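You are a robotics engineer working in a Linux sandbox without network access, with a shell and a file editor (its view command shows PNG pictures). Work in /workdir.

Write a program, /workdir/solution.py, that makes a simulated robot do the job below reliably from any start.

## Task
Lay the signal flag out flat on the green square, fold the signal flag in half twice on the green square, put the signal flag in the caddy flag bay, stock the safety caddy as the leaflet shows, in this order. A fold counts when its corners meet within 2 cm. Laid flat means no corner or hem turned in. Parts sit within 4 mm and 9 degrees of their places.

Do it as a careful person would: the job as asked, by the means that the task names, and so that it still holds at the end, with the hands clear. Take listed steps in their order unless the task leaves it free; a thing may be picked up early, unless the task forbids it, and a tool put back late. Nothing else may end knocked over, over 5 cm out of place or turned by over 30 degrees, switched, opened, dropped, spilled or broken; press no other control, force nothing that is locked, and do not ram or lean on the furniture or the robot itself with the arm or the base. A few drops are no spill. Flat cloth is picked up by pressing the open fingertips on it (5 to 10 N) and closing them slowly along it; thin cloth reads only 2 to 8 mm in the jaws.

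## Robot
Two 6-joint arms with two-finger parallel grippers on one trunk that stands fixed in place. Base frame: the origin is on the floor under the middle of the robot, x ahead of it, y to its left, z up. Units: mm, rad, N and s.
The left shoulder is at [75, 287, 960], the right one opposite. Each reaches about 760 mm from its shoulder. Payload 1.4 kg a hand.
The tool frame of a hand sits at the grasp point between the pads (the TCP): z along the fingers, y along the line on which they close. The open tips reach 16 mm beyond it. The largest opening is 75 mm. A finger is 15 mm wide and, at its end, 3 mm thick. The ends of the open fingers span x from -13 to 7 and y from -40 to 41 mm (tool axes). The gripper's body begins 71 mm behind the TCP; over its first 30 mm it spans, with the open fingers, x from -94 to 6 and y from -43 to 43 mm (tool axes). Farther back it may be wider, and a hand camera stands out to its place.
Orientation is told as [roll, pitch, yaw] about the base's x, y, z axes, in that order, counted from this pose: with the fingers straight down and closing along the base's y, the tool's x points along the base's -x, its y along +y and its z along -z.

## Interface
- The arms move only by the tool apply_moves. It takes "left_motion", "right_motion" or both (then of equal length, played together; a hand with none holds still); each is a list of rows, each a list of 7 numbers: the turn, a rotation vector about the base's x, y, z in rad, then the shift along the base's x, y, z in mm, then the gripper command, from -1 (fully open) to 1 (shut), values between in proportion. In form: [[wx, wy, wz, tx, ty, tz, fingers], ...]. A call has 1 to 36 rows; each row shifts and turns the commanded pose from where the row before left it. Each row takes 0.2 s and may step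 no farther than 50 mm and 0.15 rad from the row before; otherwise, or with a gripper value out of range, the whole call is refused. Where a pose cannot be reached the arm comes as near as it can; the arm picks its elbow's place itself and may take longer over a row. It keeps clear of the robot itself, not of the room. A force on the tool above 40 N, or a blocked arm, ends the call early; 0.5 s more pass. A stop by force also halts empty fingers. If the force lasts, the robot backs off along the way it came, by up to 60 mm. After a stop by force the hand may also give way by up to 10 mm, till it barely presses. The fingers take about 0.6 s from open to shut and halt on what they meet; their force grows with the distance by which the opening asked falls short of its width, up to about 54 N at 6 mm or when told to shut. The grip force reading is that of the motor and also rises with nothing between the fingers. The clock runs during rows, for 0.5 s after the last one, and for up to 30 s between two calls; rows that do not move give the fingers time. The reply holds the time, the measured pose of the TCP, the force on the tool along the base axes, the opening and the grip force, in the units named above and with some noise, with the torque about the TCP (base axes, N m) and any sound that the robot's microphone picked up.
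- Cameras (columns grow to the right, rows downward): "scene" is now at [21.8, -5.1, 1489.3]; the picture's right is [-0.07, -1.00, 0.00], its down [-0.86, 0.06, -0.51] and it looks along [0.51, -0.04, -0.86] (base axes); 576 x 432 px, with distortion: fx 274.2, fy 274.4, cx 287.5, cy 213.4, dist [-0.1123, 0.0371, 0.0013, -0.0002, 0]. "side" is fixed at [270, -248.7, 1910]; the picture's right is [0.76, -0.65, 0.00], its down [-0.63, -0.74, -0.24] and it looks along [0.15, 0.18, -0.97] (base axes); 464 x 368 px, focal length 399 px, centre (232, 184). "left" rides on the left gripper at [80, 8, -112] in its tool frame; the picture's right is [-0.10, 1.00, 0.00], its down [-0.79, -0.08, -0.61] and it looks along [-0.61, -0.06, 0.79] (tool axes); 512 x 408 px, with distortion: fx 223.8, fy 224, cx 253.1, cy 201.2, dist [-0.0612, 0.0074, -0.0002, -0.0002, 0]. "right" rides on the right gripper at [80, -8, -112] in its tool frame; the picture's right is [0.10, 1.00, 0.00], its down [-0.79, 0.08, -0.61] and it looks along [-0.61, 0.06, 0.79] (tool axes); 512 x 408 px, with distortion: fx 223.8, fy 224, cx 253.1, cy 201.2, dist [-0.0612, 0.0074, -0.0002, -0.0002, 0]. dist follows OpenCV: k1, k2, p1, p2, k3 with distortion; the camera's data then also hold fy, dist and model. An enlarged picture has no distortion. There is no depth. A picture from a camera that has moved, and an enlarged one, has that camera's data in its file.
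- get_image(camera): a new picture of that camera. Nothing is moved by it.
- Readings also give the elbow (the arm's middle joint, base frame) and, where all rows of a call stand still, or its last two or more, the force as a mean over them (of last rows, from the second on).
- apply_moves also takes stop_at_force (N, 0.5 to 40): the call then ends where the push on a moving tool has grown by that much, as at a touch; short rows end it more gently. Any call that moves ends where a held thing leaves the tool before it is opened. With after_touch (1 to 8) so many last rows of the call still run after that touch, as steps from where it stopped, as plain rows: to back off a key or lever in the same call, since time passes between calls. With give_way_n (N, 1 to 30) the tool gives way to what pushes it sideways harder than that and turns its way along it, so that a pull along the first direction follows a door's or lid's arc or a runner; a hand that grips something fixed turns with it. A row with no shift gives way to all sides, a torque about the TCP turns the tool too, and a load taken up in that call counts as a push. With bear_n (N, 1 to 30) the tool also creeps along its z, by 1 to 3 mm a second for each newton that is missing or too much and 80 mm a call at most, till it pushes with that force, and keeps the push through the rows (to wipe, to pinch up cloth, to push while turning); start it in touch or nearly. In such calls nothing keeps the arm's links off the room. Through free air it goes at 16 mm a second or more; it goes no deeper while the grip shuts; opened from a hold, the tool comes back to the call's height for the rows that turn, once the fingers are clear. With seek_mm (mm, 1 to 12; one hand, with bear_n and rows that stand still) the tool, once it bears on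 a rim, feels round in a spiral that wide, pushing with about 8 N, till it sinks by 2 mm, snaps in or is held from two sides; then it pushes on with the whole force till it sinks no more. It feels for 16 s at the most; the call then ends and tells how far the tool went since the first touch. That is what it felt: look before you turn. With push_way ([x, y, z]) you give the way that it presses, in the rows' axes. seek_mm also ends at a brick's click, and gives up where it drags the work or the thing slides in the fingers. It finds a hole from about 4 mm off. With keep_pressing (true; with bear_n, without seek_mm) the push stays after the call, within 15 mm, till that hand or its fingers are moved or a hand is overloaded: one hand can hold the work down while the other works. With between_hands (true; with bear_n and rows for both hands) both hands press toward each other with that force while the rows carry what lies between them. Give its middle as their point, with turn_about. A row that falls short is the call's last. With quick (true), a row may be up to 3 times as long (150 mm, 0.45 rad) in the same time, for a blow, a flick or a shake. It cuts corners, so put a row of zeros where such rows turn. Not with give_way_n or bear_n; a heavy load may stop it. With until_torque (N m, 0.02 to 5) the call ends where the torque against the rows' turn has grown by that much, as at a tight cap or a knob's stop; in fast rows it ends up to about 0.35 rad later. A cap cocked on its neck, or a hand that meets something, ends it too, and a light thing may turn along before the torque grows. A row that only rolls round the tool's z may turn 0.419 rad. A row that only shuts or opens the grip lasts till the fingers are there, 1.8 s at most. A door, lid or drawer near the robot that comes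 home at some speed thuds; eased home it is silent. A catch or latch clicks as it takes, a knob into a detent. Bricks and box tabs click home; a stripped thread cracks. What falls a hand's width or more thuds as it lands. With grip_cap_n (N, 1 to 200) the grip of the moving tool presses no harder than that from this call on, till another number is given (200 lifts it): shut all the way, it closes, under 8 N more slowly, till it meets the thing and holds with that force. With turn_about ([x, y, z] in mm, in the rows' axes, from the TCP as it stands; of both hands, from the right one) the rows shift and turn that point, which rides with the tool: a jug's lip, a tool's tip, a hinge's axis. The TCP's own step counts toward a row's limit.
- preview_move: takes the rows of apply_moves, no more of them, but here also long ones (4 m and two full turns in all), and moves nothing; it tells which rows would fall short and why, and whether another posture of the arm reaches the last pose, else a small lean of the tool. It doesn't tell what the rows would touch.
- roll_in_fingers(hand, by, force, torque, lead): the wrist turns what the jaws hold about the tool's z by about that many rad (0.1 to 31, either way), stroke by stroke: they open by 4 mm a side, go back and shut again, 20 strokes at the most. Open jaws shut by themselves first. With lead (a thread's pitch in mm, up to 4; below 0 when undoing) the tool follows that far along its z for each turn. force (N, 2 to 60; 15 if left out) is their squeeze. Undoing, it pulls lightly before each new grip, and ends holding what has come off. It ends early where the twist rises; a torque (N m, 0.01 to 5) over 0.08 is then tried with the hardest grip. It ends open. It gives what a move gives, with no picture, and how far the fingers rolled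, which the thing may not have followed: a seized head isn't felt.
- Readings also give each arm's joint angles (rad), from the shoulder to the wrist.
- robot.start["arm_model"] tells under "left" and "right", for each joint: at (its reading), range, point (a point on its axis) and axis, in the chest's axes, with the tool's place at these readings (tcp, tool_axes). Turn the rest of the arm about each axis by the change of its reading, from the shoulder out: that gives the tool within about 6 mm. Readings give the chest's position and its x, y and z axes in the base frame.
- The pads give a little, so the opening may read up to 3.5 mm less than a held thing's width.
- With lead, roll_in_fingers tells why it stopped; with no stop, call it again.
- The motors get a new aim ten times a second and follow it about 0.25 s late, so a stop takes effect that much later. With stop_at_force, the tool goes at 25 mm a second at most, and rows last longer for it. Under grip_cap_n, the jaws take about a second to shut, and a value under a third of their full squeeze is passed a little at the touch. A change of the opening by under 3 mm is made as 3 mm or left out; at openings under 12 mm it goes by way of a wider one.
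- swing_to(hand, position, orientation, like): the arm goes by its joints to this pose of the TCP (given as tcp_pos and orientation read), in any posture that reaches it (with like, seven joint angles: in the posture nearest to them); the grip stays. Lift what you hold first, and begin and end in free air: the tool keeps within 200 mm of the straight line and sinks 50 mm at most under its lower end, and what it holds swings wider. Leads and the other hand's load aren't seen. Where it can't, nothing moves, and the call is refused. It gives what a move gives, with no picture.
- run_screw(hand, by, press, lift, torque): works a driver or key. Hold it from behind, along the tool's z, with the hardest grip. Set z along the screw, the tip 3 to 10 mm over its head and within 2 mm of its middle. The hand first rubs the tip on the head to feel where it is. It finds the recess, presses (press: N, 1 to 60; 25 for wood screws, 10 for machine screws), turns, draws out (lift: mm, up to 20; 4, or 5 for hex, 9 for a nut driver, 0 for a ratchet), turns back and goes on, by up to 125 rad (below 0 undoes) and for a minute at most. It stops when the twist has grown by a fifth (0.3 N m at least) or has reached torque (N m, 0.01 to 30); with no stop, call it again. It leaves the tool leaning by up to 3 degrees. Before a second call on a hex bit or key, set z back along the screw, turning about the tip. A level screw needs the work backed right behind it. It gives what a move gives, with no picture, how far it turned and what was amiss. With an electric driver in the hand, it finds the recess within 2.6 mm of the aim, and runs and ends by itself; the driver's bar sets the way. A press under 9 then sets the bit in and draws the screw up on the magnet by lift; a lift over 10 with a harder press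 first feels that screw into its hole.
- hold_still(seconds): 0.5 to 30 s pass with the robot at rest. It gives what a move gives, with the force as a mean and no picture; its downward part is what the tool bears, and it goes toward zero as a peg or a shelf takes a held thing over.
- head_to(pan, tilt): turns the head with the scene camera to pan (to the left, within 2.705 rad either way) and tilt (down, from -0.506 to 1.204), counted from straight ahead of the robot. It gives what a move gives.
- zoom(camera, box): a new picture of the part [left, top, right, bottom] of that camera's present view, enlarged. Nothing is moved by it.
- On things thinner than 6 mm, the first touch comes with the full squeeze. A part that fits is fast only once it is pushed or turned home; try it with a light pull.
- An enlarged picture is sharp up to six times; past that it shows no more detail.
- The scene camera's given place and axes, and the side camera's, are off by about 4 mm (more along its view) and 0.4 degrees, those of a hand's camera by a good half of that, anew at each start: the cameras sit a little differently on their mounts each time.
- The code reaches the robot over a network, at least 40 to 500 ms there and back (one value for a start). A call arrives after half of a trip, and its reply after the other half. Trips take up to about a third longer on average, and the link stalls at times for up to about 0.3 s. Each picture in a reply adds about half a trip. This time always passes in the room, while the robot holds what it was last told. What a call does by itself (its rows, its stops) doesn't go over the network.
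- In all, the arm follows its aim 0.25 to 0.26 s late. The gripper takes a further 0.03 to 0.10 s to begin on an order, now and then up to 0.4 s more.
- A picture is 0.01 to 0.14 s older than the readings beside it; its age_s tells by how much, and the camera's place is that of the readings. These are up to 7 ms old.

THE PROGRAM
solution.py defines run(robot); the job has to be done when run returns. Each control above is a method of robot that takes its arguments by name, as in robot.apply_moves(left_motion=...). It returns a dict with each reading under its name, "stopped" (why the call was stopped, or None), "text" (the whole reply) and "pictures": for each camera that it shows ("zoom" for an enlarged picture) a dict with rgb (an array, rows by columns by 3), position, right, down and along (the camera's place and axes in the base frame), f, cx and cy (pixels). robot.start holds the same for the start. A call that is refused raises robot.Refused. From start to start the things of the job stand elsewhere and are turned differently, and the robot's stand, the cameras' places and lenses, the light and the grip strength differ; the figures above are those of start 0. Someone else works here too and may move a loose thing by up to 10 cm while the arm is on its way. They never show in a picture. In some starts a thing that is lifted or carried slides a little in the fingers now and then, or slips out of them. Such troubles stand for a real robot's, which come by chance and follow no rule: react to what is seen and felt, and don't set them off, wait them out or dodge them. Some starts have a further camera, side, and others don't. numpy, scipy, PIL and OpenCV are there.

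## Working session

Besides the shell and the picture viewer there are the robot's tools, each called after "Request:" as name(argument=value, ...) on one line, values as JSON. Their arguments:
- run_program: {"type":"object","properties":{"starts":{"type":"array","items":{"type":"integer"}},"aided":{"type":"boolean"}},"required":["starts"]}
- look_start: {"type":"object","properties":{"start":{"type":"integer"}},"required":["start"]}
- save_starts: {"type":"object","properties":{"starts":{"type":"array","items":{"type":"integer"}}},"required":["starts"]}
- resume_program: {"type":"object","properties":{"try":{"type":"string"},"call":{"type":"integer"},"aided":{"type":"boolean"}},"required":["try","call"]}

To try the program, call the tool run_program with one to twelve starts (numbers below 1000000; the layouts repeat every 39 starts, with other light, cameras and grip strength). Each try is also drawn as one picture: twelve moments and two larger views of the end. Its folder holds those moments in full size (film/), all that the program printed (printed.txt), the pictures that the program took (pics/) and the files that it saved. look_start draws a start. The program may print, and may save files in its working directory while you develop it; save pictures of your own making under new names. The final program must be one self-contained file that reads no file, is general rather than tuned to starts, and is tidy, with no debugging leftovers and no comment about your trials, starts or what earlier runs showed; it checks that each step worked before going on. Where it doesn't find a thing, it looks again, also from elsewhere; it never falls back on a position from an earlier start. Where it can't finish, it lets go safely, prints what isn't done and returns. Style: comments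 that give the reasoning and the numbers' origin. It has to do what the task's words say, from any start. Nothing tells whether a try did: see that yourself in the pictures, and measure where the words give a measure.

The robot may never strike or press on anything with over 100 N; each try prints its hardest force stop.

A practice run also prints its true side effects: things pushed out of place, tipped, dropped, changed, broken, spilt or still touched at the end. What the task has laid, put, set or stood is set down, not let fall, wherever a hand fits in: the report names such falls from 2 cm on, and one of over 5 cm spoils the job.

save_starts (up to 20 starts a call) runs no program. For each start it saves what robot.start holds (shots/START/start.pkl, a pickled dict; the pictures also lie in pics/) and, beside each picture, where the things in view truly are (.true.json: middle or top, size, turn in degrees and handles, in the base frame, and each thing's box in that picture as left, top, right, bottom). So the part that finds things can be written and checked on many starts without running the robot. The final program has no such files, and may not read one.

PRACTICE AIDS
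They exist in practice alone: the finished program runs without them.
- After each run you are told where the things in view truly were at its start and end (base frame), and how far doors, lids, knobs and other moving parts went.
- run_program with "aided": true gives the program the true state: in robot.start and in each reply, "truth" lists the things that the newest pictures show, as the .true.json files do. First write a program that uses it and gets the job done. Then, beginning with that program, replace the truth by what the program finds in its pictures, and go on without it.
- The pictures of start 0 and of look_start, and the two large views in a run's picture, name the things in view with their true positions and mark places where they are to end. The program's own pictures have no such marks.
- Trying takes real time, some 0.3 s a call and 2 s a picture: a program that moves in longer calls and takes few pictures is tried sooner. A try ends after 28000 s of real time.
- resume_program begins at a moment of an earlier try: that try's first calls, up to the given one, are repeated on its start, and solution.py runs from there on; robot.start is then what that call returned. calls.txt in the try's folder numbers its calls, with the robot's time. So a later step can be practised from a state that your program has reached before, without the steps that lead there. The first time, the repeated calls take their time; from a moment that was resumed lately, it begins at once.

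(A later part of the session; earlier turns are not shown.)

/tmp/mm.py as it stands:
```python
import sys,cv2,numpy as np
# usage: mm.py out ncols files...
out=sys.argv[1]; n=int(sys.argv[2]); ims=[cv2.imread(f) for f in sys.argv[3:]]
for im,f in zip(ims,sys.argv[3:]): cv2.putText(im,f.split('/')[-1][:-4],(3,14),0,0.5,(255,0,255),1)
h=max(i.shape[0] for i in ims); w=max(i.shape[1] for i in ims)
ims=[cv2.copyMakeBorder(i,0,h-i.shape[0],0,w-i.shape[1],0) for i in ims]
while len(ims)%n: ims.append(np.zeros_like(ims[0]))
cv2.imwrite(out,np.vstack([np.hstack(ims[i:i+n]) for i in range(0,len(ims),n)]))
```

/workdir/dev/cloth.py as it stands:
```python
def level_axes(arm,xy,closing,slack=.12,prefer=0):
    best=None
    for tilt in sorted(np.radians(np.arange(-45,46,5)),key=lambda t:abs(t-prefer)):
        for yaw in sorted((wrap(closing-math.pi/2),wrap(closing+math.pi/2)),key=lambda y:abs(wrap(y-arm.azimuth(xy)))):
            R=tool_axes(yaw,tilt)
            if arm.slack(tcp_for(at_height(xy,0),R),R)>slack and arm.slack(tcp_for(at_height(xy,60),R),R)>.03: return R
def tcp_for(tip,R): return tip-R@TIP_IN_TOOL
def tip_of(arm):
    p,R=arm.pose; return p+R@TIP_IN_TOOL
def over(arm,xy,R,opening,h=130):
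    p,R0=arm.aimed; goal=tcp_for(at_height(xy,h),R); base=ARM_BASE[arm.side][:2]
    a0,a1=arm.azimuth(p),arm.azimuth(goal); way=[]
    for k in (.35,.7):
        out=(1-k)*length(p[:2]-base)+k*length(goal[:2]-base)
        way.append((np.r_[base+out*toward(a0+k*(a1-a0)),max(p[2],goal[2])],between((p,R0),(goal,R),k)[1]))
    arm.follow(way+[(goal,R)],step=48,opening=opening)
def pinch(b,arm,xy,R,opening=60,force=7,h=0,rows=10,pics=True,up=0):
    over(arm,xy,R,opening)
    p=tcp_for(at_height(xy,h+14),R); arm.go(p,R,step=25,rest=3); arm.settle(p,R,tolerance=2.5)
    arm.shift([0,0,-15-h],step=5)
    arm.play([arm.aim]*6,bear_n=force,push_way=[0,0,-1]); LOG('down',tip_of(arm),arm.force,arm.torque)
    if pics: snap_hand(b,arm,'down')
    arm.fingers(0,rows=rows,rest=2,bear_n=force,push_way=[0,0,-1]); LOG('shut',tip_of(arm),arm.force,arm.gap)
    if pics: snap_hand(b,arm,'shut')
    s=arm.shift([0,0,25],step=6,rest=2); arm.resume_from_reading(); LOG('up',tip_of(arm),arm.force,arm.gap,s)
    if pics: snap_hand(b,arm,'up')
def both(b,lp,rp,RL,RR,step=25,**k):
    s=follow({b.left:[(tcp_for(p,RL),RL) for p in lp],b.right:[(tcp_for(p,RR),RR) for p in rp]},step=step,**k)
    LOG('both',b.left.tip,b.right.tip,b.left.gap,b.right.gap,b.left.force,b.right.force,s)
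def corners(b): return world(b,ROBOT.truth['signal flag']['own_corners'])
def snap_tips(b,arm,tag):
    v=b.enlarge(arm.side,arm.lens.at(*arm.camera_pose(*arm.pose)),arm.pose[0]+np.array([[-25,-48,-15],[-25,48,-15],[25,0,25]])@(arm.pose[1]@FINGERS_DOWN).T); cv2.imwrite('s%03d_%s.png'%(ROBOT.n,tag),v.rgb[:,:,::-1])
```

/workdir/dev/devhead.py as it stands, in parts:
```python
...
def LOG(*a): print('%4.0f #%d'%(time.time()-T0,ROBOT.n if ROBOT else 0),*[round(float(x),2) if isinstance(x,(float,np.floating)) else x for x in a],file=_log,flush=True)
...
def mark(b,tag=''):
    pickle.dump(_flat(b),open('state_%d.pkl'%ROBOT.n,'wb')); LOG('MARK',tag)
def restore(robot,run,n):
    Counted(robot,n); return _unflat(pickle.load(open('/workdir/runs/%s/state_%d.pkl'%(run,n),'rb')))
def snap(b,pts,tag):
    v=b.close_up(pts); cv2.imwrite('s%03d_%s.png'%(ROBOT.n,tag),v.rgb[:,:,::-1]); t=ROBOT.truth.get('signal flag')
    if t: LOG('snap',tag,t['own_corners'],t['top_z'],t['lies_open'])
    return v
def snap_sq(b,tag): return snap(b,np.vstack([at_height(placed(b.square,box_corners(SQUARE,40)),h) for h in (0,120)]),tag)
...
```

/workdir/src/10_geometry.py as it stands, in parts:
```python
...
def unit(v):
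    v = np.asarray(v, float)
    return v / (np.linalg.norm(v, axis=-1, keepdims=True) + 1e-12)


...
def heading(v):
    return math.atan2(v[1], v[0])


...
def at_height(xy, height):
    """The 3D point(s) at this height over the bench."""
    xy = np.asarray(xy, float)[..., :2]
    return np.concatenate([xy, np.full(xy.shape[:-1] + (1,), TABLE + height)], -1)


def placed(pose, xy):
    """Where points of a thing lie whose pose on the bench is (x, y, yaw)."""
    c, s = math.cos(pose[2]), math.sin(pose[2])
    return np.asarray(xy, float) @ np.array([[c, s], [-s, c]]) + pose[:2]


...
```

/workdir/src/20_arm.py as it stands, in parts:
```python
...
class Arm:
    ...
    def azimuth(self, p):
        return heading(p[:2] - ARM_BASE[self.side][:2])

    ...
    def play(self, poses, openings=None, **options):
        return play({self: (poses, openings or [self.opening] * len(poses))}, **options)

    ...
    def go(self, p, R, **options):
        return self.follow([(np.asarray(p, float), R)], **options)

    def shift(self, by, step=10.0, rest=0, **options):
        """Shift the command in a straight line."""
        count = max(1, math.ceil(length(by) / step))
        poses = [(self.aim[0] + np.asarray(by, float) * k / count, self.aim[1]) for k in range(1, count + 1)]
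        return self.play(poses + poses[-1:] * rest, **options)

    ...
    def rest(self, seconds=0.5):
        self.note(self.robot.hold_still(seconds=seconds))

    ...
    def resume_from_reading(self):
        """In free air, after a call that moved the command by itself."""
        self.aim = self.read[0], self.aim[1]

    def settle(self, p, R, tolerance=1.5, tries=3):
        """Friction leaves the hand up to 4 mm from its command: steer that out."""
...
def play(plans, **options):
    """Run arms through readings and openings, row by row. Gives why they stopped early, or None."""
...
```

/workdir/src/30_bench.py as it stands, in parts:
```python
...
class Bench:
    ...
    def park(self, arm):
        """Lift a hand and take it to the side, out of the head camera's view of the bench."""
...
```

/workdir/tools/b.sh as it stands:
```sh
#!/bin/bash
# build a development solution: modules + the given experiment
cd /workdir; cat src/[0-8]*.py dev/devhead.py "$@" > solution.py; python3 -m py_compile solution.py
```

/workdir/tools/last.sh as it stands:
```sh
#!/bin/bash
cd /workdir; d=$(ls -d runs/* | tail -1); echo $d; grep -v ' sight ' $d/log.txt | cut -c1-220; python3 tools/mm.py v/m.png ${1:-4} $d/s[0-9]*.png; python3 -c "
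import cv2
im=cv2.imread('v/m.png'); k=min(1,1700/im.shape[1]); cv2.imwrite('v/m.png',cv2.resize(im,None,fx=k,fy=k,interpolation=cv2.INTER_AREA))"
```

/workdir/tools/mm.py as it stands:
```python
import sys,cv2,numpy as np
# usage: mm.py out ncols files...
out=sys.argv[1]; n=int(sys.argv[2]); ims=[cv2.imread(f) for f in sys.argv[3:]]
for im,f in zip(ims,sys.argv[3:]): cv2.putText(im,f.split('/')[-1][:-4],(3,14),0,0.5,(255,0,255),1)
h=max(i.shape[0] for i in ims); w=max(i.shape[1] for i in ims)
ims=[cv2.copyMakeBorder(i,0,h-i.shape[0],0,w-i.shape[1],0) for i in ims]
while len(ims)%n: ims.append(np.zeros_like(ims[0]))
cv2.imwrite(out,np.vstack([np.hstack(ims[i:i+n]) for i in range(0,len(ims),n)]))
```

Request:
resume_program(try="009_start0", call=38, aided=true)

```text
start 0: the program ran to its end; ended at 102 s after 22 calls; force stops 0; side effects: signal flag is still touched; picture: runs/011_start0/film.png
truly, at the start (base frame, mm): signal flag middle [485.0, 176.0, 743.0], its own corners [[326.0, 320.0, 740.0], [334.0, 25.0, 740.0], [550.0, 239.0, 741.0], [629.0, 351.0, 740.0]], 74% lying open; green square top [485.0, 215.0, 740.0], turned -90.0 degrees; caddy flag bay top [437.0, -135.0, 744.0], turned -90.0 degrees; signal horn middle [485.0, -342.0, 804.0], turned 43.0 degrees; flashlight middle [572.0, -547.0, 797.0], turned 57.0 degrees; spare plug tube middle [487.0, -420.0, 790.0], turned -137.0 degrees; shear pin tube middle [365.0, -455.0, 775.0], turned -53.0 degrees; large bung middle [425.0, -474.0, 782.0], turned 18.0 degrees; medium bung middle [553.0, -440.0, 776.0], turned -125.0 degrees; small bung middle [420.0, -359.0, 770.0], turned -109.0 degrees; patch tub middle [360.0, -324.0, 778.0], turned -177.0 degrees; safety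 caddy middle [500.0, -135.0, 760.0], turned -90.0 degrees
truly, at the end (base frame, mm): signal flag middle [455.0, 204.0, 761.0], its own corners [[329.0, 278.0, 822.0], [287.0, 88.0, 740.0], [534.0, 263.0, 760.0], [584.0, 363.0, 740.0]], 58% lying open; green square top [485.0, 215.0, 740.0], turned -90.0 degrees; caddy flag bay top [437.0, -135.0, 744.0], turned -90.0 degrees; signal horn middle [485.0, -342.0, 804.0], turned 43.0 degrees; flashlight middle [572.0, -547.0, 797.0], turned 57.0 degrees; spare plug tube middle [487.0, -420.0, 790.0], turned -137.0 degrees; shear pin tube middle [365.0, -455.0, 775.0], turned -53.0 degrees; large bung middle [425.0, -474.0, 782.0], turned 18.0 degrees; medium bung middle [553.0, -440.0, 776.0], turned -125.0 degrees; small bung middle [420.0, -359.0, 770.0], turned -109.0 degrees; patch tub middle [360.0, -324.0, 778.0], turned -177.0 degrees
```

```bash
cd /workdir; tools/last.sh 4
```

```text
runs/011_start0
   1 #39 snap start [[326.0, 320.0, 740.0], [334.0, 25.0, 740.0], [550.0, 239.0, 741.0], [629.0, 351.0, 740.0]] 769.0 0.74
   9 #44 down [338.07 278.3  736.36] [0.17 1.25 8.02] [-0.24 -0.17  0.01]
  16 #46 shut 45 [337.38 277.44 736.08] [0.77 0.32 6.83] 45.6
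  24 #48 shut 28 [337.26 277.02 736.06] [0.01 0.42 7.67] 27.8
  30 #50 shut 14 [337.37 277.9  736.08] [0.04 0.14 6.93] 12.5
  38 #52 shut 6 [337.16 277.14 736.06] [0.19 0.06 7.39] 5.1
  50 #54 shut 0 [337.17 276.91 736.06] [0.1  0.63 7.27] 1.8
  58 #56 up [338.64 276.97 767.38] [-0.01 -0.02 -1.26] 1.8 None
  67 #58 up [338.86 278.05 827.18] [ 0.3  -0.24 -0.97] 1.8 None
  71 #60 snap up [[329.0, 278.0, 822.0], [288.0, 88.0, 740.0], [535.0, 262.0, 761.0], [585.0, 363.0, 740.0]] 844.0 0.59
```

View /workdir/v/m.png

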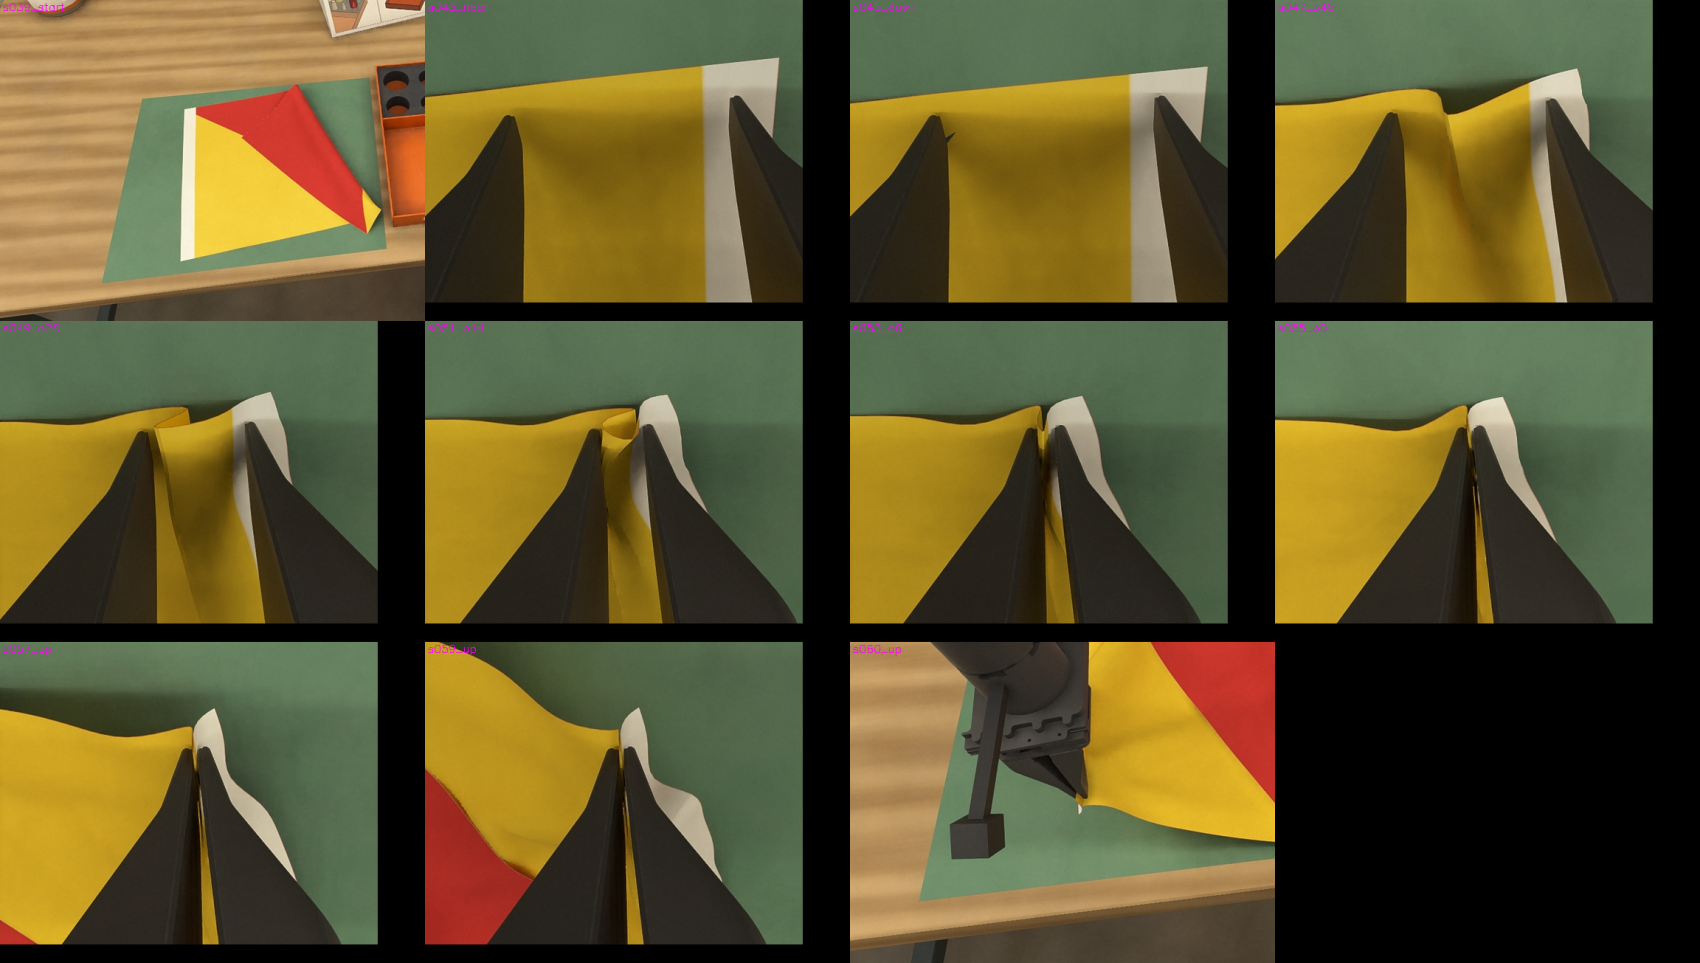

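```bash
cd /workdir; python3 - <<'E'
s=open('dev/cloth.py').read()
a=s.index('def pinch('); e=s.index('def both(')
s=s[:a]+'''def pinch(b,arm,xy,R,opening=60,force=6,h=0,rows=8,pics=True,slide=(0,0),up=25):
    over(arm,xy,R,opening)
    p=tcp_for(at_height(xy,h+12),R); arm.go(p,R,step=25,rest=3); arm.settle(p,R,tolerance=2)
    arm.shift([0,0,-14-h],step=5)
    arm.play([arm.aim]*4,bear_n=force,push_way=[0,0,-1]); LOG('down',tip_of(arm),arm.force,arm.torque)
    if pics: snap_tips(b,arm,'down')
    ks=list(np.linspace(0,1,rows+1)[1:])+[1,1]; p0,R0=arm.aim
    arm.play([(p0+k*np.r_[slide,0],R0) for k in ks],[opening*(1-k) for k in ks],bear_n=force,push_way=[0,0,-1]); LOG('shut',tip_of(arm),arm.force,arm.gap)
    if pics: snap_tips(b,arm,'shut')
    s=arm.shift([0,0,up],step=6,rest=2); arm.resume_from_reading(); LOG('up',tip_of(arm),arm.force,arm.gap,s)
    if pics: snap_tips(b,arm,'up')
    return arm.gap>.5
'''+s[e:]
open('dev/cloth.py','w').write(s)
E
cat > dev/e6.py <<'E'
def run(robot):
    b=restore(robot,'009_start0',38); L,R=b.left,b.right; snap_sq(b,'start')
    A,B,C,D=corners(b); u=unit(D-A); v=np.array([u[1],-u[0]])
    pa=A+16*u+42*v; pb=B+13*u
    RL=level_axes(L,pa,heading(v)); RR=level_axes(R,pb,heading(v))
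    if not pinch(b,R,pb,RR,opening=44): return
    if not pinch(b,L,pa,RL,opening=60): return
    snap_sq(b,'held'); mark(b)
    G=lambda x,y,h:at_height(placed(b.square,(x,y)),h)
    w=145
    both(b,[G(-100,w-15,120)],[G(-100,-w+10,120)],RL,RR); snap_sq(b,'a')
    both(b,[G(0,w,250),G(140,w,335)],[G(0,-w,250),G(140,-w,335)],RL,RR,rest=5); snap(b,[G(-200,250,0),G(200,-250,400),G(200,250,400),G(-200,-250,0)],'hang'); mark(b)
    both(b,[G(130,w,270),G(0,w,150)],[G(130,-w,270),G(0,-w,150)],RL,RR,step=20); snap_sq(b,'half')
    both(b,[G(-100,w,40),G(-140,w,8)],[G(-100,-w,40),G(-140,-w,8)],RL,RR,step=15,rest=2); snap_sq(b,'laid'); mark(b)
    play({a:([a.aim]*5,[15,30,45,60,60]) for a in (L,R)}); snap_sq(b,'open')
    b.park(L); b.park(R); snap_sq(b,'end'); mark(b)
E
tools/b.sh dev/cloth.py dev/e6.py
```

```text
(no output)
```

Request:
resume_program(try="009_start0", call=38, aided=true)

```text
start 0: the program ran to its end; ended at 141 s after 35 calls; force stops 0; side effects: none; picture: runs/012_start0/film.png
truly, at the start (base frame, mm): signal flag middle [485.0, 176.0, 743.0], its own corners [[326.0, 320.0, 740.0], [334.0, 25.0, 740.0], [550.0, 239.0, 741.0], [629.0, 351.0, 740.0]], 74% lying open; green square top [485.0, 215.0, 740.0], turned -90.0 degrees; caddy flag bay top [437.0, -135.0, 744.0], turned -90.0 degrees; signal horn middle [485.0, -342.0, 804.0], turned 43.0 degrees; flashlight middle [572.0, -547.0, 797.0], turned 57.0 degrees; spare plug tube middle [487.0, -420.0, 790.0], turned -137.0 degrees; shear pin tube middle [365.0, -455.0, 775.0], turned -53.0 degrees; large bung middle [425.0, -474.0, 782.0], turned 18.0 degrees; medium bung middle [553.0, -440.0, 776.0], turned -125.0 degrees; small bung middle [420.0,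 -359.0, 770.0], turned -109.0 degrees; patch tub middle [360.0, -324.0, 778.0], turned -177.0 degrees; safety caddy middle [500.0, -135.0, 760.0], turned -90.0 degrees
truly, at the end (base frame, mm): signal flag middle [458.0, 226.0, 745.0], its own corners [[322.0, 364.0, 740.0], [332.0, 74.0, 746.0], [599.0, 37.0, 740.0], [580.0, 413.0, 740.0]], 78% lying open; green square top [485.0, 215.0, 740.0], turned -90.0 degrees; caddy flag bay top [437.0, -135.0, 744.0], turned -90.0 degrees; signal horn middle [485.0, -342.0, 804.0], turned 43.0 degrees; flashlight middle [572.0, -547.0, 797.0], turned 57.0 degrees; spare plug tube middle [487.0, -420.0, 790.0], turned -137.0 degrees; shear pin tube middle [365.0, -455.0, 775.0], turned -53.0 degrees; large bung middle [425.0, -474.0, 782.0], turned 18.0 degrees; medium bung middle [553.0, -440.0, 776.0], turned -125.0 degrees; small bung middle [420.0, -359.0, 770.0], turned -109.0 degrees; patch tub middle [360.0, -324.0, 778.0], turned -177.0 degrees
```

```bash
cd /workdir; tools/last.sh 4
```

```text
runs/012_start0
   1 #39 snap start [[326.0, 320.0, 740.0], [334.0, 25.0, 740.0], [550.0, 239.0, 741.0], [629.0, 351.0, 740.0]] 769.0 0.74
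  14 #44 down [341.83  27.11 737.86] [ 0.2  -0.96  5.87] [ 0.09 -0.04  0.01]
  27 #46 shut [341.21  31.29 738.29] [0.3  0.43 7.46] 1.3
  33 #48 up [341.53  29.   755.61] [ 0.54  0.05 -1.19] 1.3 None
  52 #54 down [340.5  280.84 736.2 ] [-0.16  1.37  9.  ] [-0.26 -0.13  0.05]
  81 #56 shut [338.9  279.84 736.51] [0.02 0.19 7.25] 1.8
  92 #58 up [339.78 280.33 756.52] [ 0.3  -0.32 -1.35] 1.8 None
  94 #60 snap held [[326.0, 279.0, 757.0], [342.0, 24.0, 764.0], [510.0, 251.0, 741.0], [614.0, 356.0, 740.0]] 776.0 0.64
  95 #60 MARK 
 103 #61 both [380.9  343.31 860.63] [382.54  83.51 864.27] 1.8 1.3 [-1.6  0.7 -0.9] [-2.7 -3.8 -0.6] None
 105 #62 snap a [[366.0, 340.0, 861.0], [381.0, 74.0, 872.0], [509.0, 289.0, 773.0], [612.0, 368.0, 740.0]] 879.0 0.45
 122 #63 both [ 616.5   361.51 1074.17] [ 615.35   74.55 1077.99] 1.8 1.3 [ 1.76 -0.6   0.4 ] [-3.63 -0.83 -1.33] None
 123 #64 snap hang [[605.0, 355.0, 1054.0], [611.0, 67.0, 1075.0], [668.0, 52.0, 848.0], [642.0, 411.0, 861.0]] 1098.0 0.13
 123 #64 MARK 
 137 #65 both [482.59 358.55 895.48] [484.06  75.35 895.42] 1.8 1.3 [-1.4 -0.9  1.2] [-3.2 -2.8 -0.9] None
 139 #66 snap half [[440.0, 350.0, 873.0], [479.0, 65.0, 899.0], [633.0, 43.0, 740.0], [622.0, 405.0, 740.0]] 903.0 0.47
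 152 #67 both [335.07 357.82 749.94] [339.05  71.73 748.09] 1.8 1.3 [ 1.8  -0.77 -1.29] [ 2.6   3.36 -0.9 ] None
 153 #68 snap laid [[322.0, 355.0, 751.0], [339.0, 66.0, 754.0], [600.0, 37.0, 740.0], [579.0, 412.0, 740.0]] 772.0 0.77
 153 #68 MARK 
 158 #70 snap open [[322.0, 364.0, 740.0], [332.0, 74.0, 746.0], [599.0, 37.0, 740.0], [580.0, 413.0, 740.0]] 774.0 0.78
 164 #73 snap end [[322.0, 364.0, 740.0], [332.0, 74.0, 746.0], [599.0, 37.0, 740.0], [580.0, 413.0, 740.0]] 774.0 0.78
 164 #73 MARK 
```

View /workdir/v/m.png

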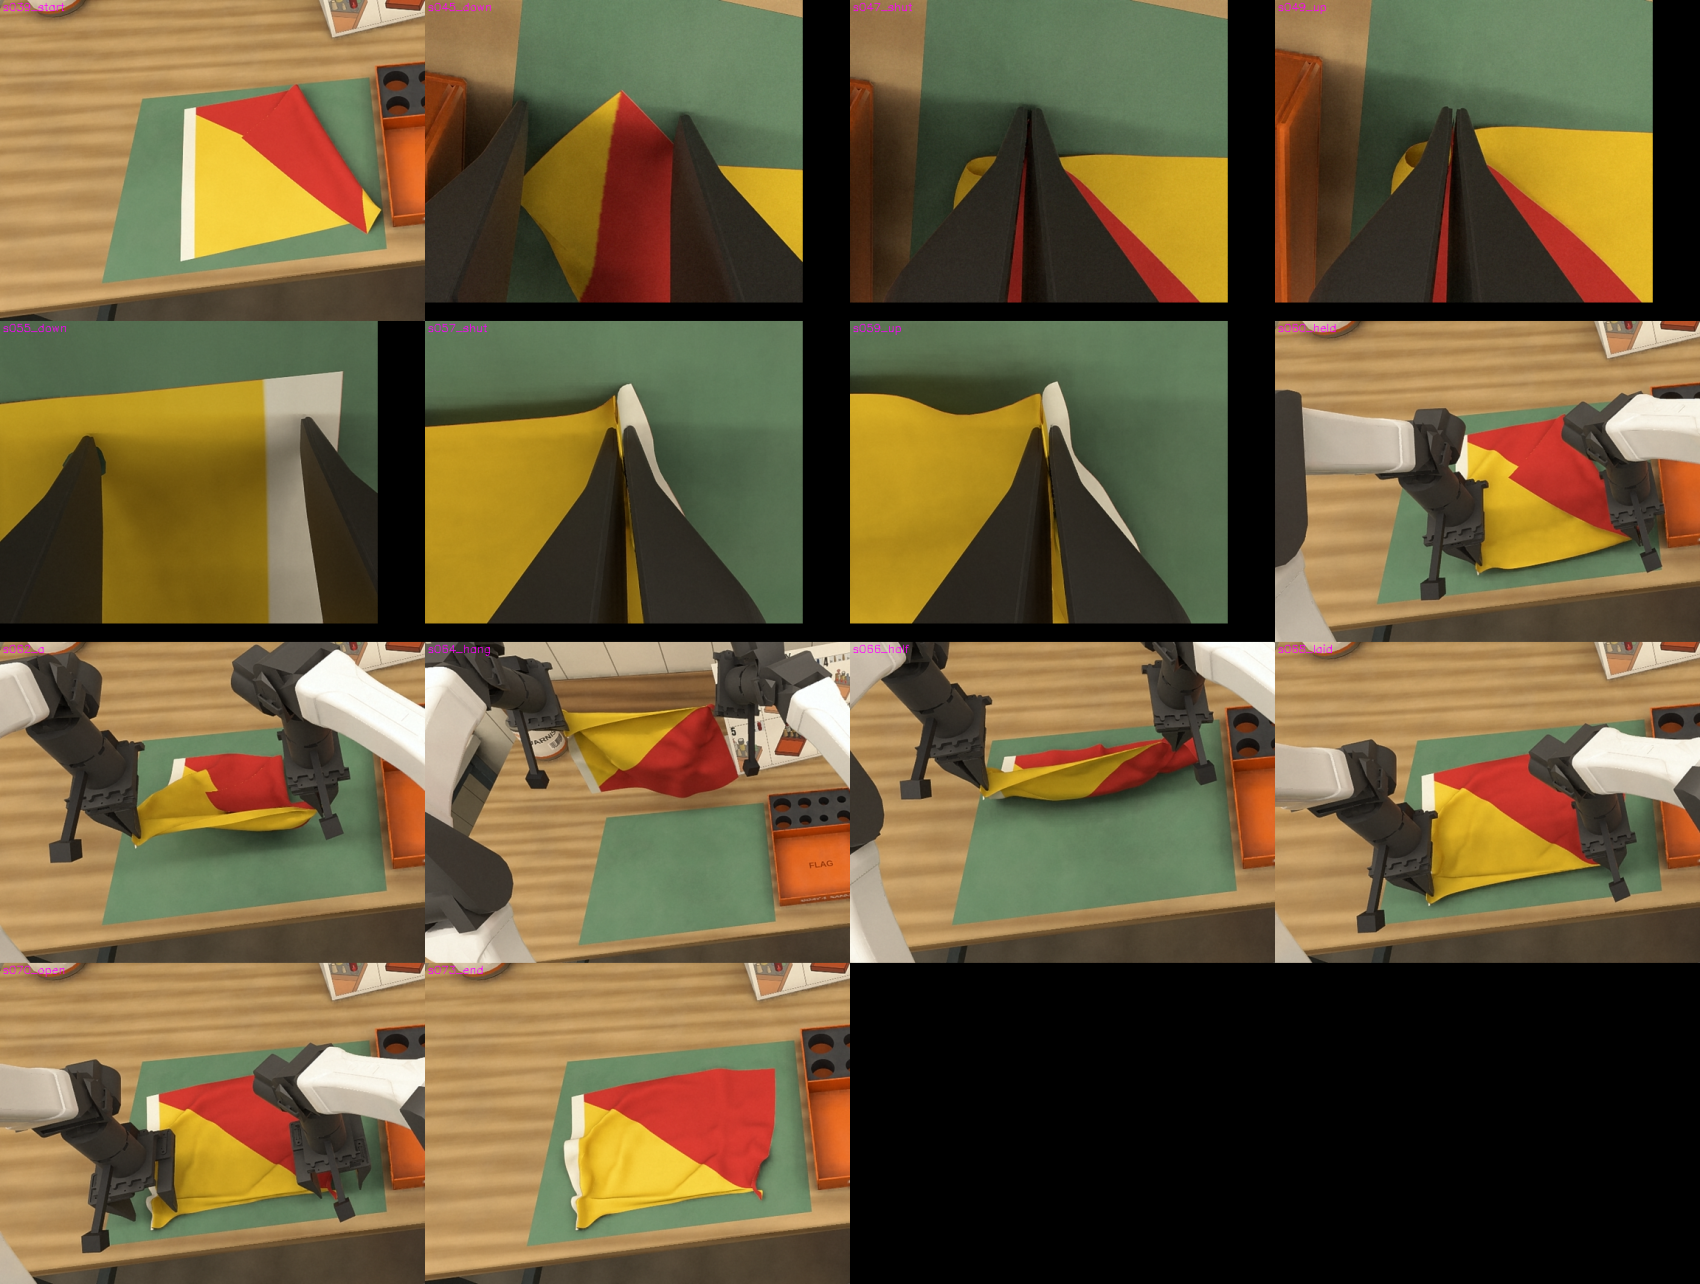

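```bash
cd /workdir; python3 - <<'E'
import cv2,numpy as np
d='runs/012_start0/'
a=cv2.imread(d+'s064_hang.png'); c=cv2.imread(d+'s073_end.png')
ims=[cv2.resize(a[40:280,150:470],None,fx=2.5,fy=2.5,interpolation=cv2.INTER_CUBIC),cv2.resize(c[130:370,160:480],None,fx=2.5,fy=2.5,interpolation=cv2.INTER_CUBIC)]
cv2.imwrite('v/a.png',np.hstack(ims))
E
```

```text
(no output)
```

View /workdir/v/a.png

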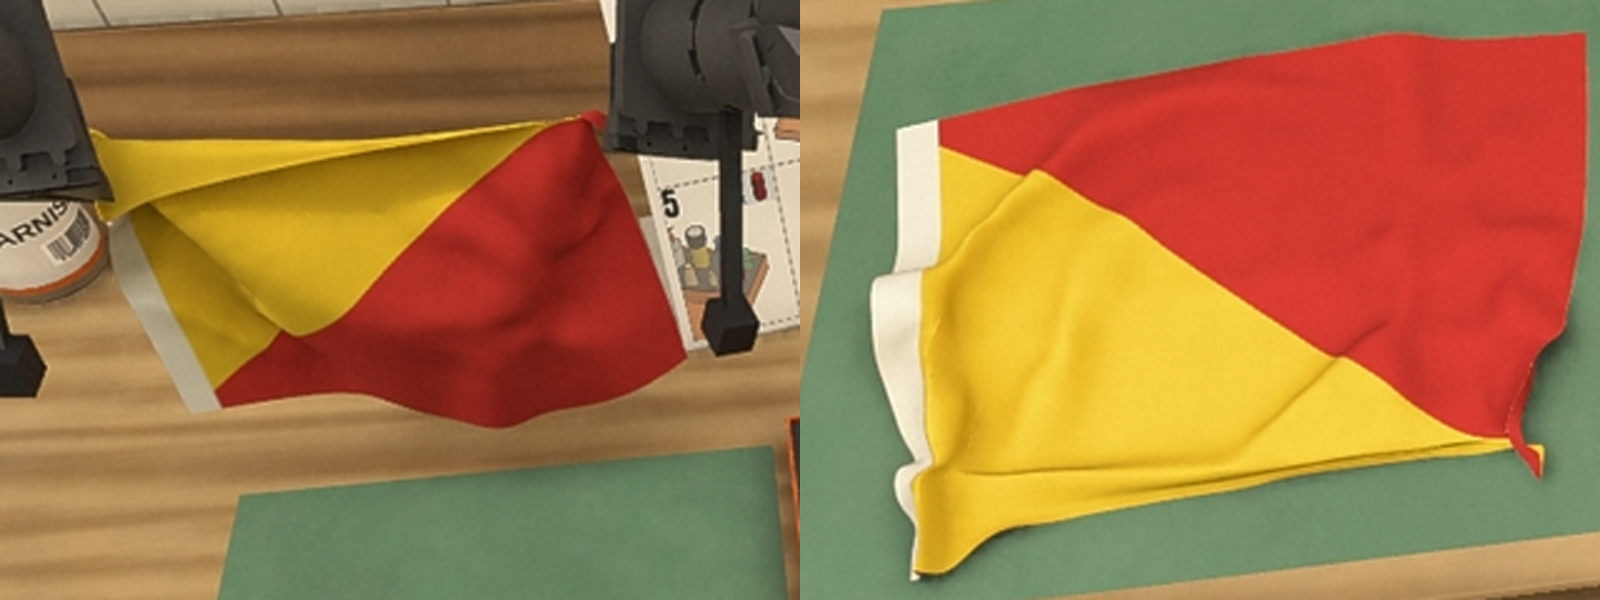

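```bash
cd /workdir; cat > dev/e8.py <<'E'
def run(robot):
    b=restore(robot,'012_start0',64); L,R=b.left,b.right
    G=lambda x,y,h:at_height(placed(b.square,(x,y)),h)
    box=[G(50,230,0),G(200,-230,380),G(200,230,380),G(50,-230,0)]
    for k in range(2):
        L.rest(1.5); snap(b,box,'t%d'%k)
    for dz in (40,):
        play({a:([(a.aim[0]+[0,0,z],a.aim[1]) for z in (-dz,0,-dz,0,0,0,0)],[0]*7) for a in (L,R)}); snap(b,box,'z%d'%dz)
    for dx in (45,):
        play({a:([(a.aim[0]+[x,0,0],a.aim[1]) for x in (-dx,-2*dx,-3*dx,-4*dx,-4*dx,-4*dx,-4*dx,-4*dx)],[0]*8) for a in (L,R)}); snap(b,np.array(box)-[150,0,0],'x%d'%dx)
    L.rest(1.5); snap(b,np.array(box)-[150,0,0],'r'); LOG(L.tip,R.tip,L.gap,R.gap)
    for k in range(2):
        play({a:([(a.aim[0]+[0,-s*10,0],a.aim[1])]*6,[0]*6) for a,s in ((L,1),(R,-1))}); snap(b,np.array(box)-[150,0,0],'in'); LOG(L.tip,R.tip,L.gap,R.gap)
E
tools/b.sh dev/cloth.py dev/e8.py
```

```text
(no output)
```

Request:
resume_program(try="012_start0", call=64, aided=true)

```text
start 0: the program ran to its end; ended at 137 s after 14 calls; force stops 0; side effects: signal flag is still touched; picture: runs/013_start0/film.png
truly, at the start (base frame, mm): signal flag middle [485.0, 176.0, 743.0], its own corners [[326.0, 320.0, 740.0], [334.0, 25.0, 740.0], [550.0, 239.0, 741.0], [629.0, 351.0, 740.0]], 74% lying open; green square top [485.0, 215.0, 740.0], turned -90.0 degrees; caddy flag bay top [437.0, -135.0, 744.0], turned -90.0 degrees; signal horn middle [485.0, -342.0, 804.0], turned 43.0 degrees; flashlight middle [572.0, -547.0, 797.0], turned 57.0 degrees; spare plug tube middle [487.0, -420.0, 790.0], turned -137.0 degrees; shear pin tube middle [365.0, -455.0, 775.0], turned -53.0 degrees; large bung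 middle [425.0, -474.0, 782.0], turned 18.0 degrees; medium bung middle [553.0, -440.0, 776.0], turned -125.0 degrees; small bung middle [420.0, -359.0, 770.0], turned -109.0 degrees; patch tub middle [360.0, -324.0, 778.0], turned -177.0 degrees; safety caddy middle [500.0, -135.0, 760.0], turned -90.0 degrees
truly, at the end (base frame, mm): signal flag middle [466.0, 227.0, 981.0], its own corners [[439.0, 337.0, 1065.0], [441.0, 78.0, 1077.0], [477.0, 59.0, 826.0], [481.0, 414.0, 880.0]], 16% lying open; green square top [485.0, 215.0, 740.0], turned -90.0 degrees; caddy flag bay top [437.0, -135.0, 744.0], turned -90.0 degrees; signal horn middle [485.0, -342.0, 804.0], turned 43.0 degrees; flashlight middle [572.0, -547.0, 797.0], turned 57.0 degrees; spare plug tube middle [487.0, -420.0, 790.0], turned -137.0 degrees; shear pin tube middle [365.0, -455.0, 775.0], turned -53.0 degrees; large bung middle [425.0, -474.0, 782.0], turned 18.0 degrees; medium bung middle [553.0, -440.0, 776.0], turned -125.0 degrees; small bung middle [420.0, -359.0, 770.0], turned -109.0 degrees; patch tub middle [360.0, -324.0, 778.0], turned -177.0 degrees; safety caddy middle [500.0, -135.0, 760.0], turned -90.0 degrees
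```

```bash
cd /workdir; tools/last.sh 4
```

```text
runs/013_start0
 137 #66 snap t0 [[605.0, 355.0, 1054.0], [612.0, 67.0, 1075.0], [671.0, 52.0, 849.0], [646.0, 411.0, 861.0]] 1098.0 0.14
 143 #68 snap t1 [[605.0, 355.0, 1054.0], [612.0, 67.0, 1075.0], [672.0, 52.0, 849.0], [646.0, 411.0, 861.0]] 1098.0 0.14
 151 #70 snap z40 [[611.0, 355.0, 1056.0], [616.0, 67.0, 1078.0], [678.0, 51.0, 852.0], [650.0, 409.0, 862.0]] 1100.0 0.14
 161 #72 snap x45 [[421.0, 349.0, 1023.0], [438.0, 62.0, 1070.0], [512.0, 41.0, 840.0], [462.0, 393.0, 824.0]] 1081.0 0.14
 171 #74 snap r [[438.0, 352.0, 1065.0], [438.0, 62.0, 1070.0], [491.0, 66.0, 837.0], [483.0, 422.0, 877.0]] 1110.0 0.14
 171 #74 [ 440.81  355.24 1080.32] [ 439.85   68.25 1072.65] 1.8 1.3
 179 #76 snap in [[438.0, 346.0, 1065.0], [440.0, 68.0, 1076.0], [479.0, 61.0, 829.0], [482.0, 419.0, 878.0]] 1110.0 0.14
 179 #76 [ 441.36  347.45 1080.32] [ 440.24   76.32 1077.98] 1.8 1.3
 187 #78 snap in [[439.0, 337.0, 1065.0], [441.0, 78.0, 1077.0], [477.0, 59.0, 826.0], [480.0, 413.0, 880.0]] 1110.0 0.16
 187 #78 [ 441.28  337.57 1080.66] [ 441.46   86.56 1078.3 ] 1.8 1.3
```

View /workdir/v/m.png

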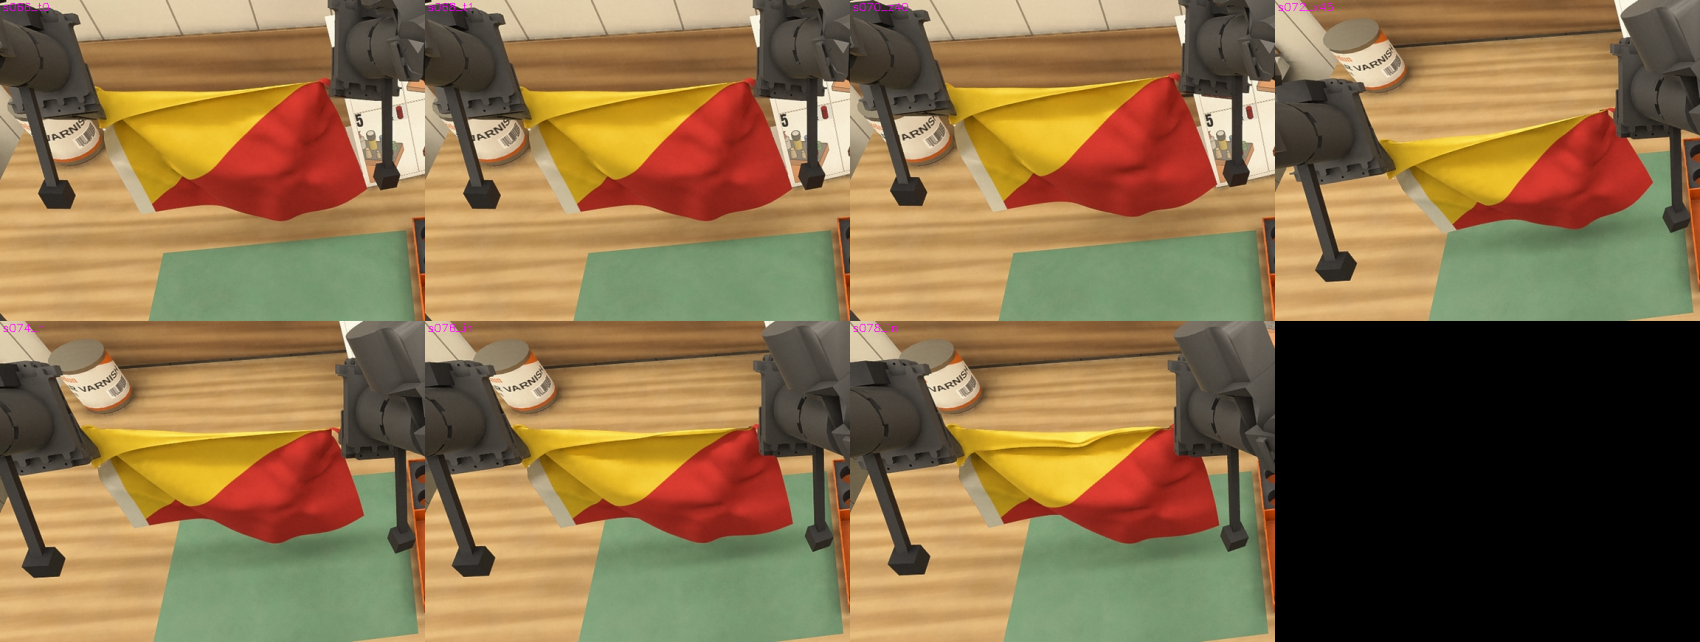

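```bash
cd /workdir; cat >> dev/cloth.py <<'E'
def press(b,arm,xy,R,opening=0,force=6,h=0,**k):
    over(arm,xy,R,opening)
    p=tcp_for(at_height(xy,h+12),R); arm.go(p,R,step=25,rest=3); arm.settle(p,R,tolerance=2.5)
    arm.shift([0,0,-14-h],step=5)
    arm.play([arm.aim]*4,bear_n=force,push_way=[0,0,-1],**k); LOG('down',tip_of(arm),arm.force,arm.torque)
def wipe(b,arm,by,force=3,step=8):
    s=arm.shift(np.r_[by,0],step=step,bear_n=force,push_way=[0,0,-1]); LOG('wiped',tip_of(arm),arm.force,s)
def up(arm,h=60):
    arm.shift([0,0,h],step=15); arm.resume_from_reading()
E
cat > dev/e9.py <<'E'
def run(robot):
    b=restore(robot,'012_start0',73); L,R=b.left,b.right; snap_sq(b,'start')
    A,B,C,D=corners(b); e=unit(B-D)
    p=D+45*e; press(b,L,p,level_axes(L,p,L.azimuth(p)+math.pi/2),30,7,keep_pressing=True)
    p=B-70*e; press(b,R,p,level_axes(R,p,heading(e)+math.pi/2),30,3); snap_tips(b,R,'b0')
    for k in range(3): wipe(b,R,e*45); snap_tips(b,R,'b')
    up(R); up(L); b.park(R); b.park(L); snap_sq(b,'one'); mark(b)
    A,B,C,D=corners(b); e=unit(A-C)
    p=C+55*e; press(b,R,p,level_axes(R,p,R.azimuth(p)+math.pi/2),30,7,keep_pressing=True)
    p=A-120*e; press(b,L,p,level_axes(L,p,heading(e)+math.pi/2),30,3); snap_tips(b,L,'a0')
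    for k in range(3): wipe(b,L,e*60); snap_tips(b,L,'a')
    up(L); up(R); b.park(R); b.park(L); snap_sq(b,'two'); mark(b)
E
tools/b.sh dev/cloth.py dev/e9.py
```

```text
(no output)
```

Request:
resume_program(try="012_start0", call=73, aided=true)

```text
start 0: the program ran to its end; ended at 231 s after 49 calls; force stops 0; side effects: none; picture: runs/014_start0/film.png
truly, at the start (base frame, mm): signal flag middle [485.0, 176.0, 743.0], its own corners [[326.0, 320.0, 740.0], [334.0, 25.0, 740.0], [550.0, 239.0, 741.0], [629.0, 351.0, 740.0]], 74% lying open; green square top [485.0, 215.0, 740.0], turned -90.0 degrees; caddy flag bay top [437.0, -135.0, 744.0], turned -90.0 degrees; signal horn middle [485.0, -342.0, 804.0], turned 43.0 degrees; flashlight middle [572.0, -547.0, 797.0], turned 57.0 degrees; spare plug tube middle [487.0, -420.0, 790.0], turned -137.0 degrees; shear pin tube middle [365.0, -455.0, 775.0], turned -53.0 degrees; large bung middle [425.0, -474.0, 782.0], turned 18.0 degrees; medium bung middle [553.0, -440.0, 776.0], turned -125.0 degrees; small bung middle [420.0, -359.0, 770.0], turned -109.0 degrees; patch tub middle [360.0, -324.0, 778.0], turned -177.0 degrees; safety caddy middle [500.0, -135.0, 760.0], turned -90.0 degrees
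truly, at the end (base frame, mm): signal flag middle [444.0, 212.0, 743.0], its own corners [[344.0, 311.0, 740.0], [331.0, 42.0, 759.0], [550.0, 64.0, 746.0], [583.0, 396.0, 753.0]], 55% lying open; green square top [485.0, 215.0, 740.0], turned -90.0 degrees; caddy flag bay top [437.0, -135.0, 744.0], turned -90.0 degrees; signal horn middle [485.0, -342.0, 804.0], turned 43.0 degrees; flashlight middle [572.0, -547.0, 797.0], turned 57.0 degrees; spare plug tube middle [487.0, -420.0, 790.0], turned -137.0 degrees; shear pin tube middle [365.0, -455.0, 775.0], turned -53.0 degrees; large bung middle [425.0, -474.0, 782.0], turned 18.0 degrees; medium bung middle [553.0, -440.0, 776.0], turned -125.0 degrees; small bung middle [420.0, -359.0, 770.0], turned -109.0 degrees; patch tub middle [360.0, -324.0, 778.0], turned -177.0 degrees
```

```bash
cd /workdir; tools/last.sh 4
```

```text
runs/014_start0
  58 #74 snap start [[322.0, 364.0, 740.0], [332.0, 74.0, 746.0], [599.0, 37.0, 740.0], [580.0, 413.0, 740.0]] 774.0 0.78
  70 #79 down [545.27 379.24 736.37] [-1.97 -0.23  6.12] [-0.12 -0.05  0.02]
 112 #86 down [368.43 133.44 740.35] [-0.15 -0.38  3.97] [0.02 0.15 0.  ]
 123 #88 wiped [347.95 105.82 741.18] [2.4 3.4 4.9] None
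 131 #90 wiped [326.96  75.01 740.88] [2.9 3.7 2.9] None
 139 #92 wiped [304.24  41.67 740.77] [2.7 4.7 5.1] None
 163 #98 snap one [[344.0, 311.0, 740.0], [326.0, 46.0, 760.0], [546.0, 59.0, 740.0], [583.0, 396.0, 752.0]] 767.0 0.56
 163 #98 MARK 
 178 #103 down [510.2  109.2  742.22] [-0.88 -0.72  6.94] [-0.11  0.04 -0.01]
 190 #105 STOPPED out of reach
 192 #106 STOPPED out of reach
 194 #107 STOPPED out of reach
 196 #108 STOPPED out of reach
 198 #109 STOPPED out of reach
 201 #110 STOPPED out of reach
 201 #110 down [409.62 221.05 800.2 ] [-0.1  0.   0.5] [-0.03  0.03  0.02]
 208 #112 wiped [370.79 266.58 786.99] [ 2.  -0.7 -0.7] None
 214 #114 wiped [332.92 313.67 777.11] [ 1.9 -0.5 -1.4] None
 220 #116 wiped [296.02 362.12 767.65] [1.8 0.3 0.1] None
 235 #122 snap two [[344.0, 311.0, 740.0], [331.0, 42.0, 759.0], [550.0, 64.0, 746.0], [583.0, 396.0, 753.0]] 767.0 0.55
 235 #122 MARK 
```

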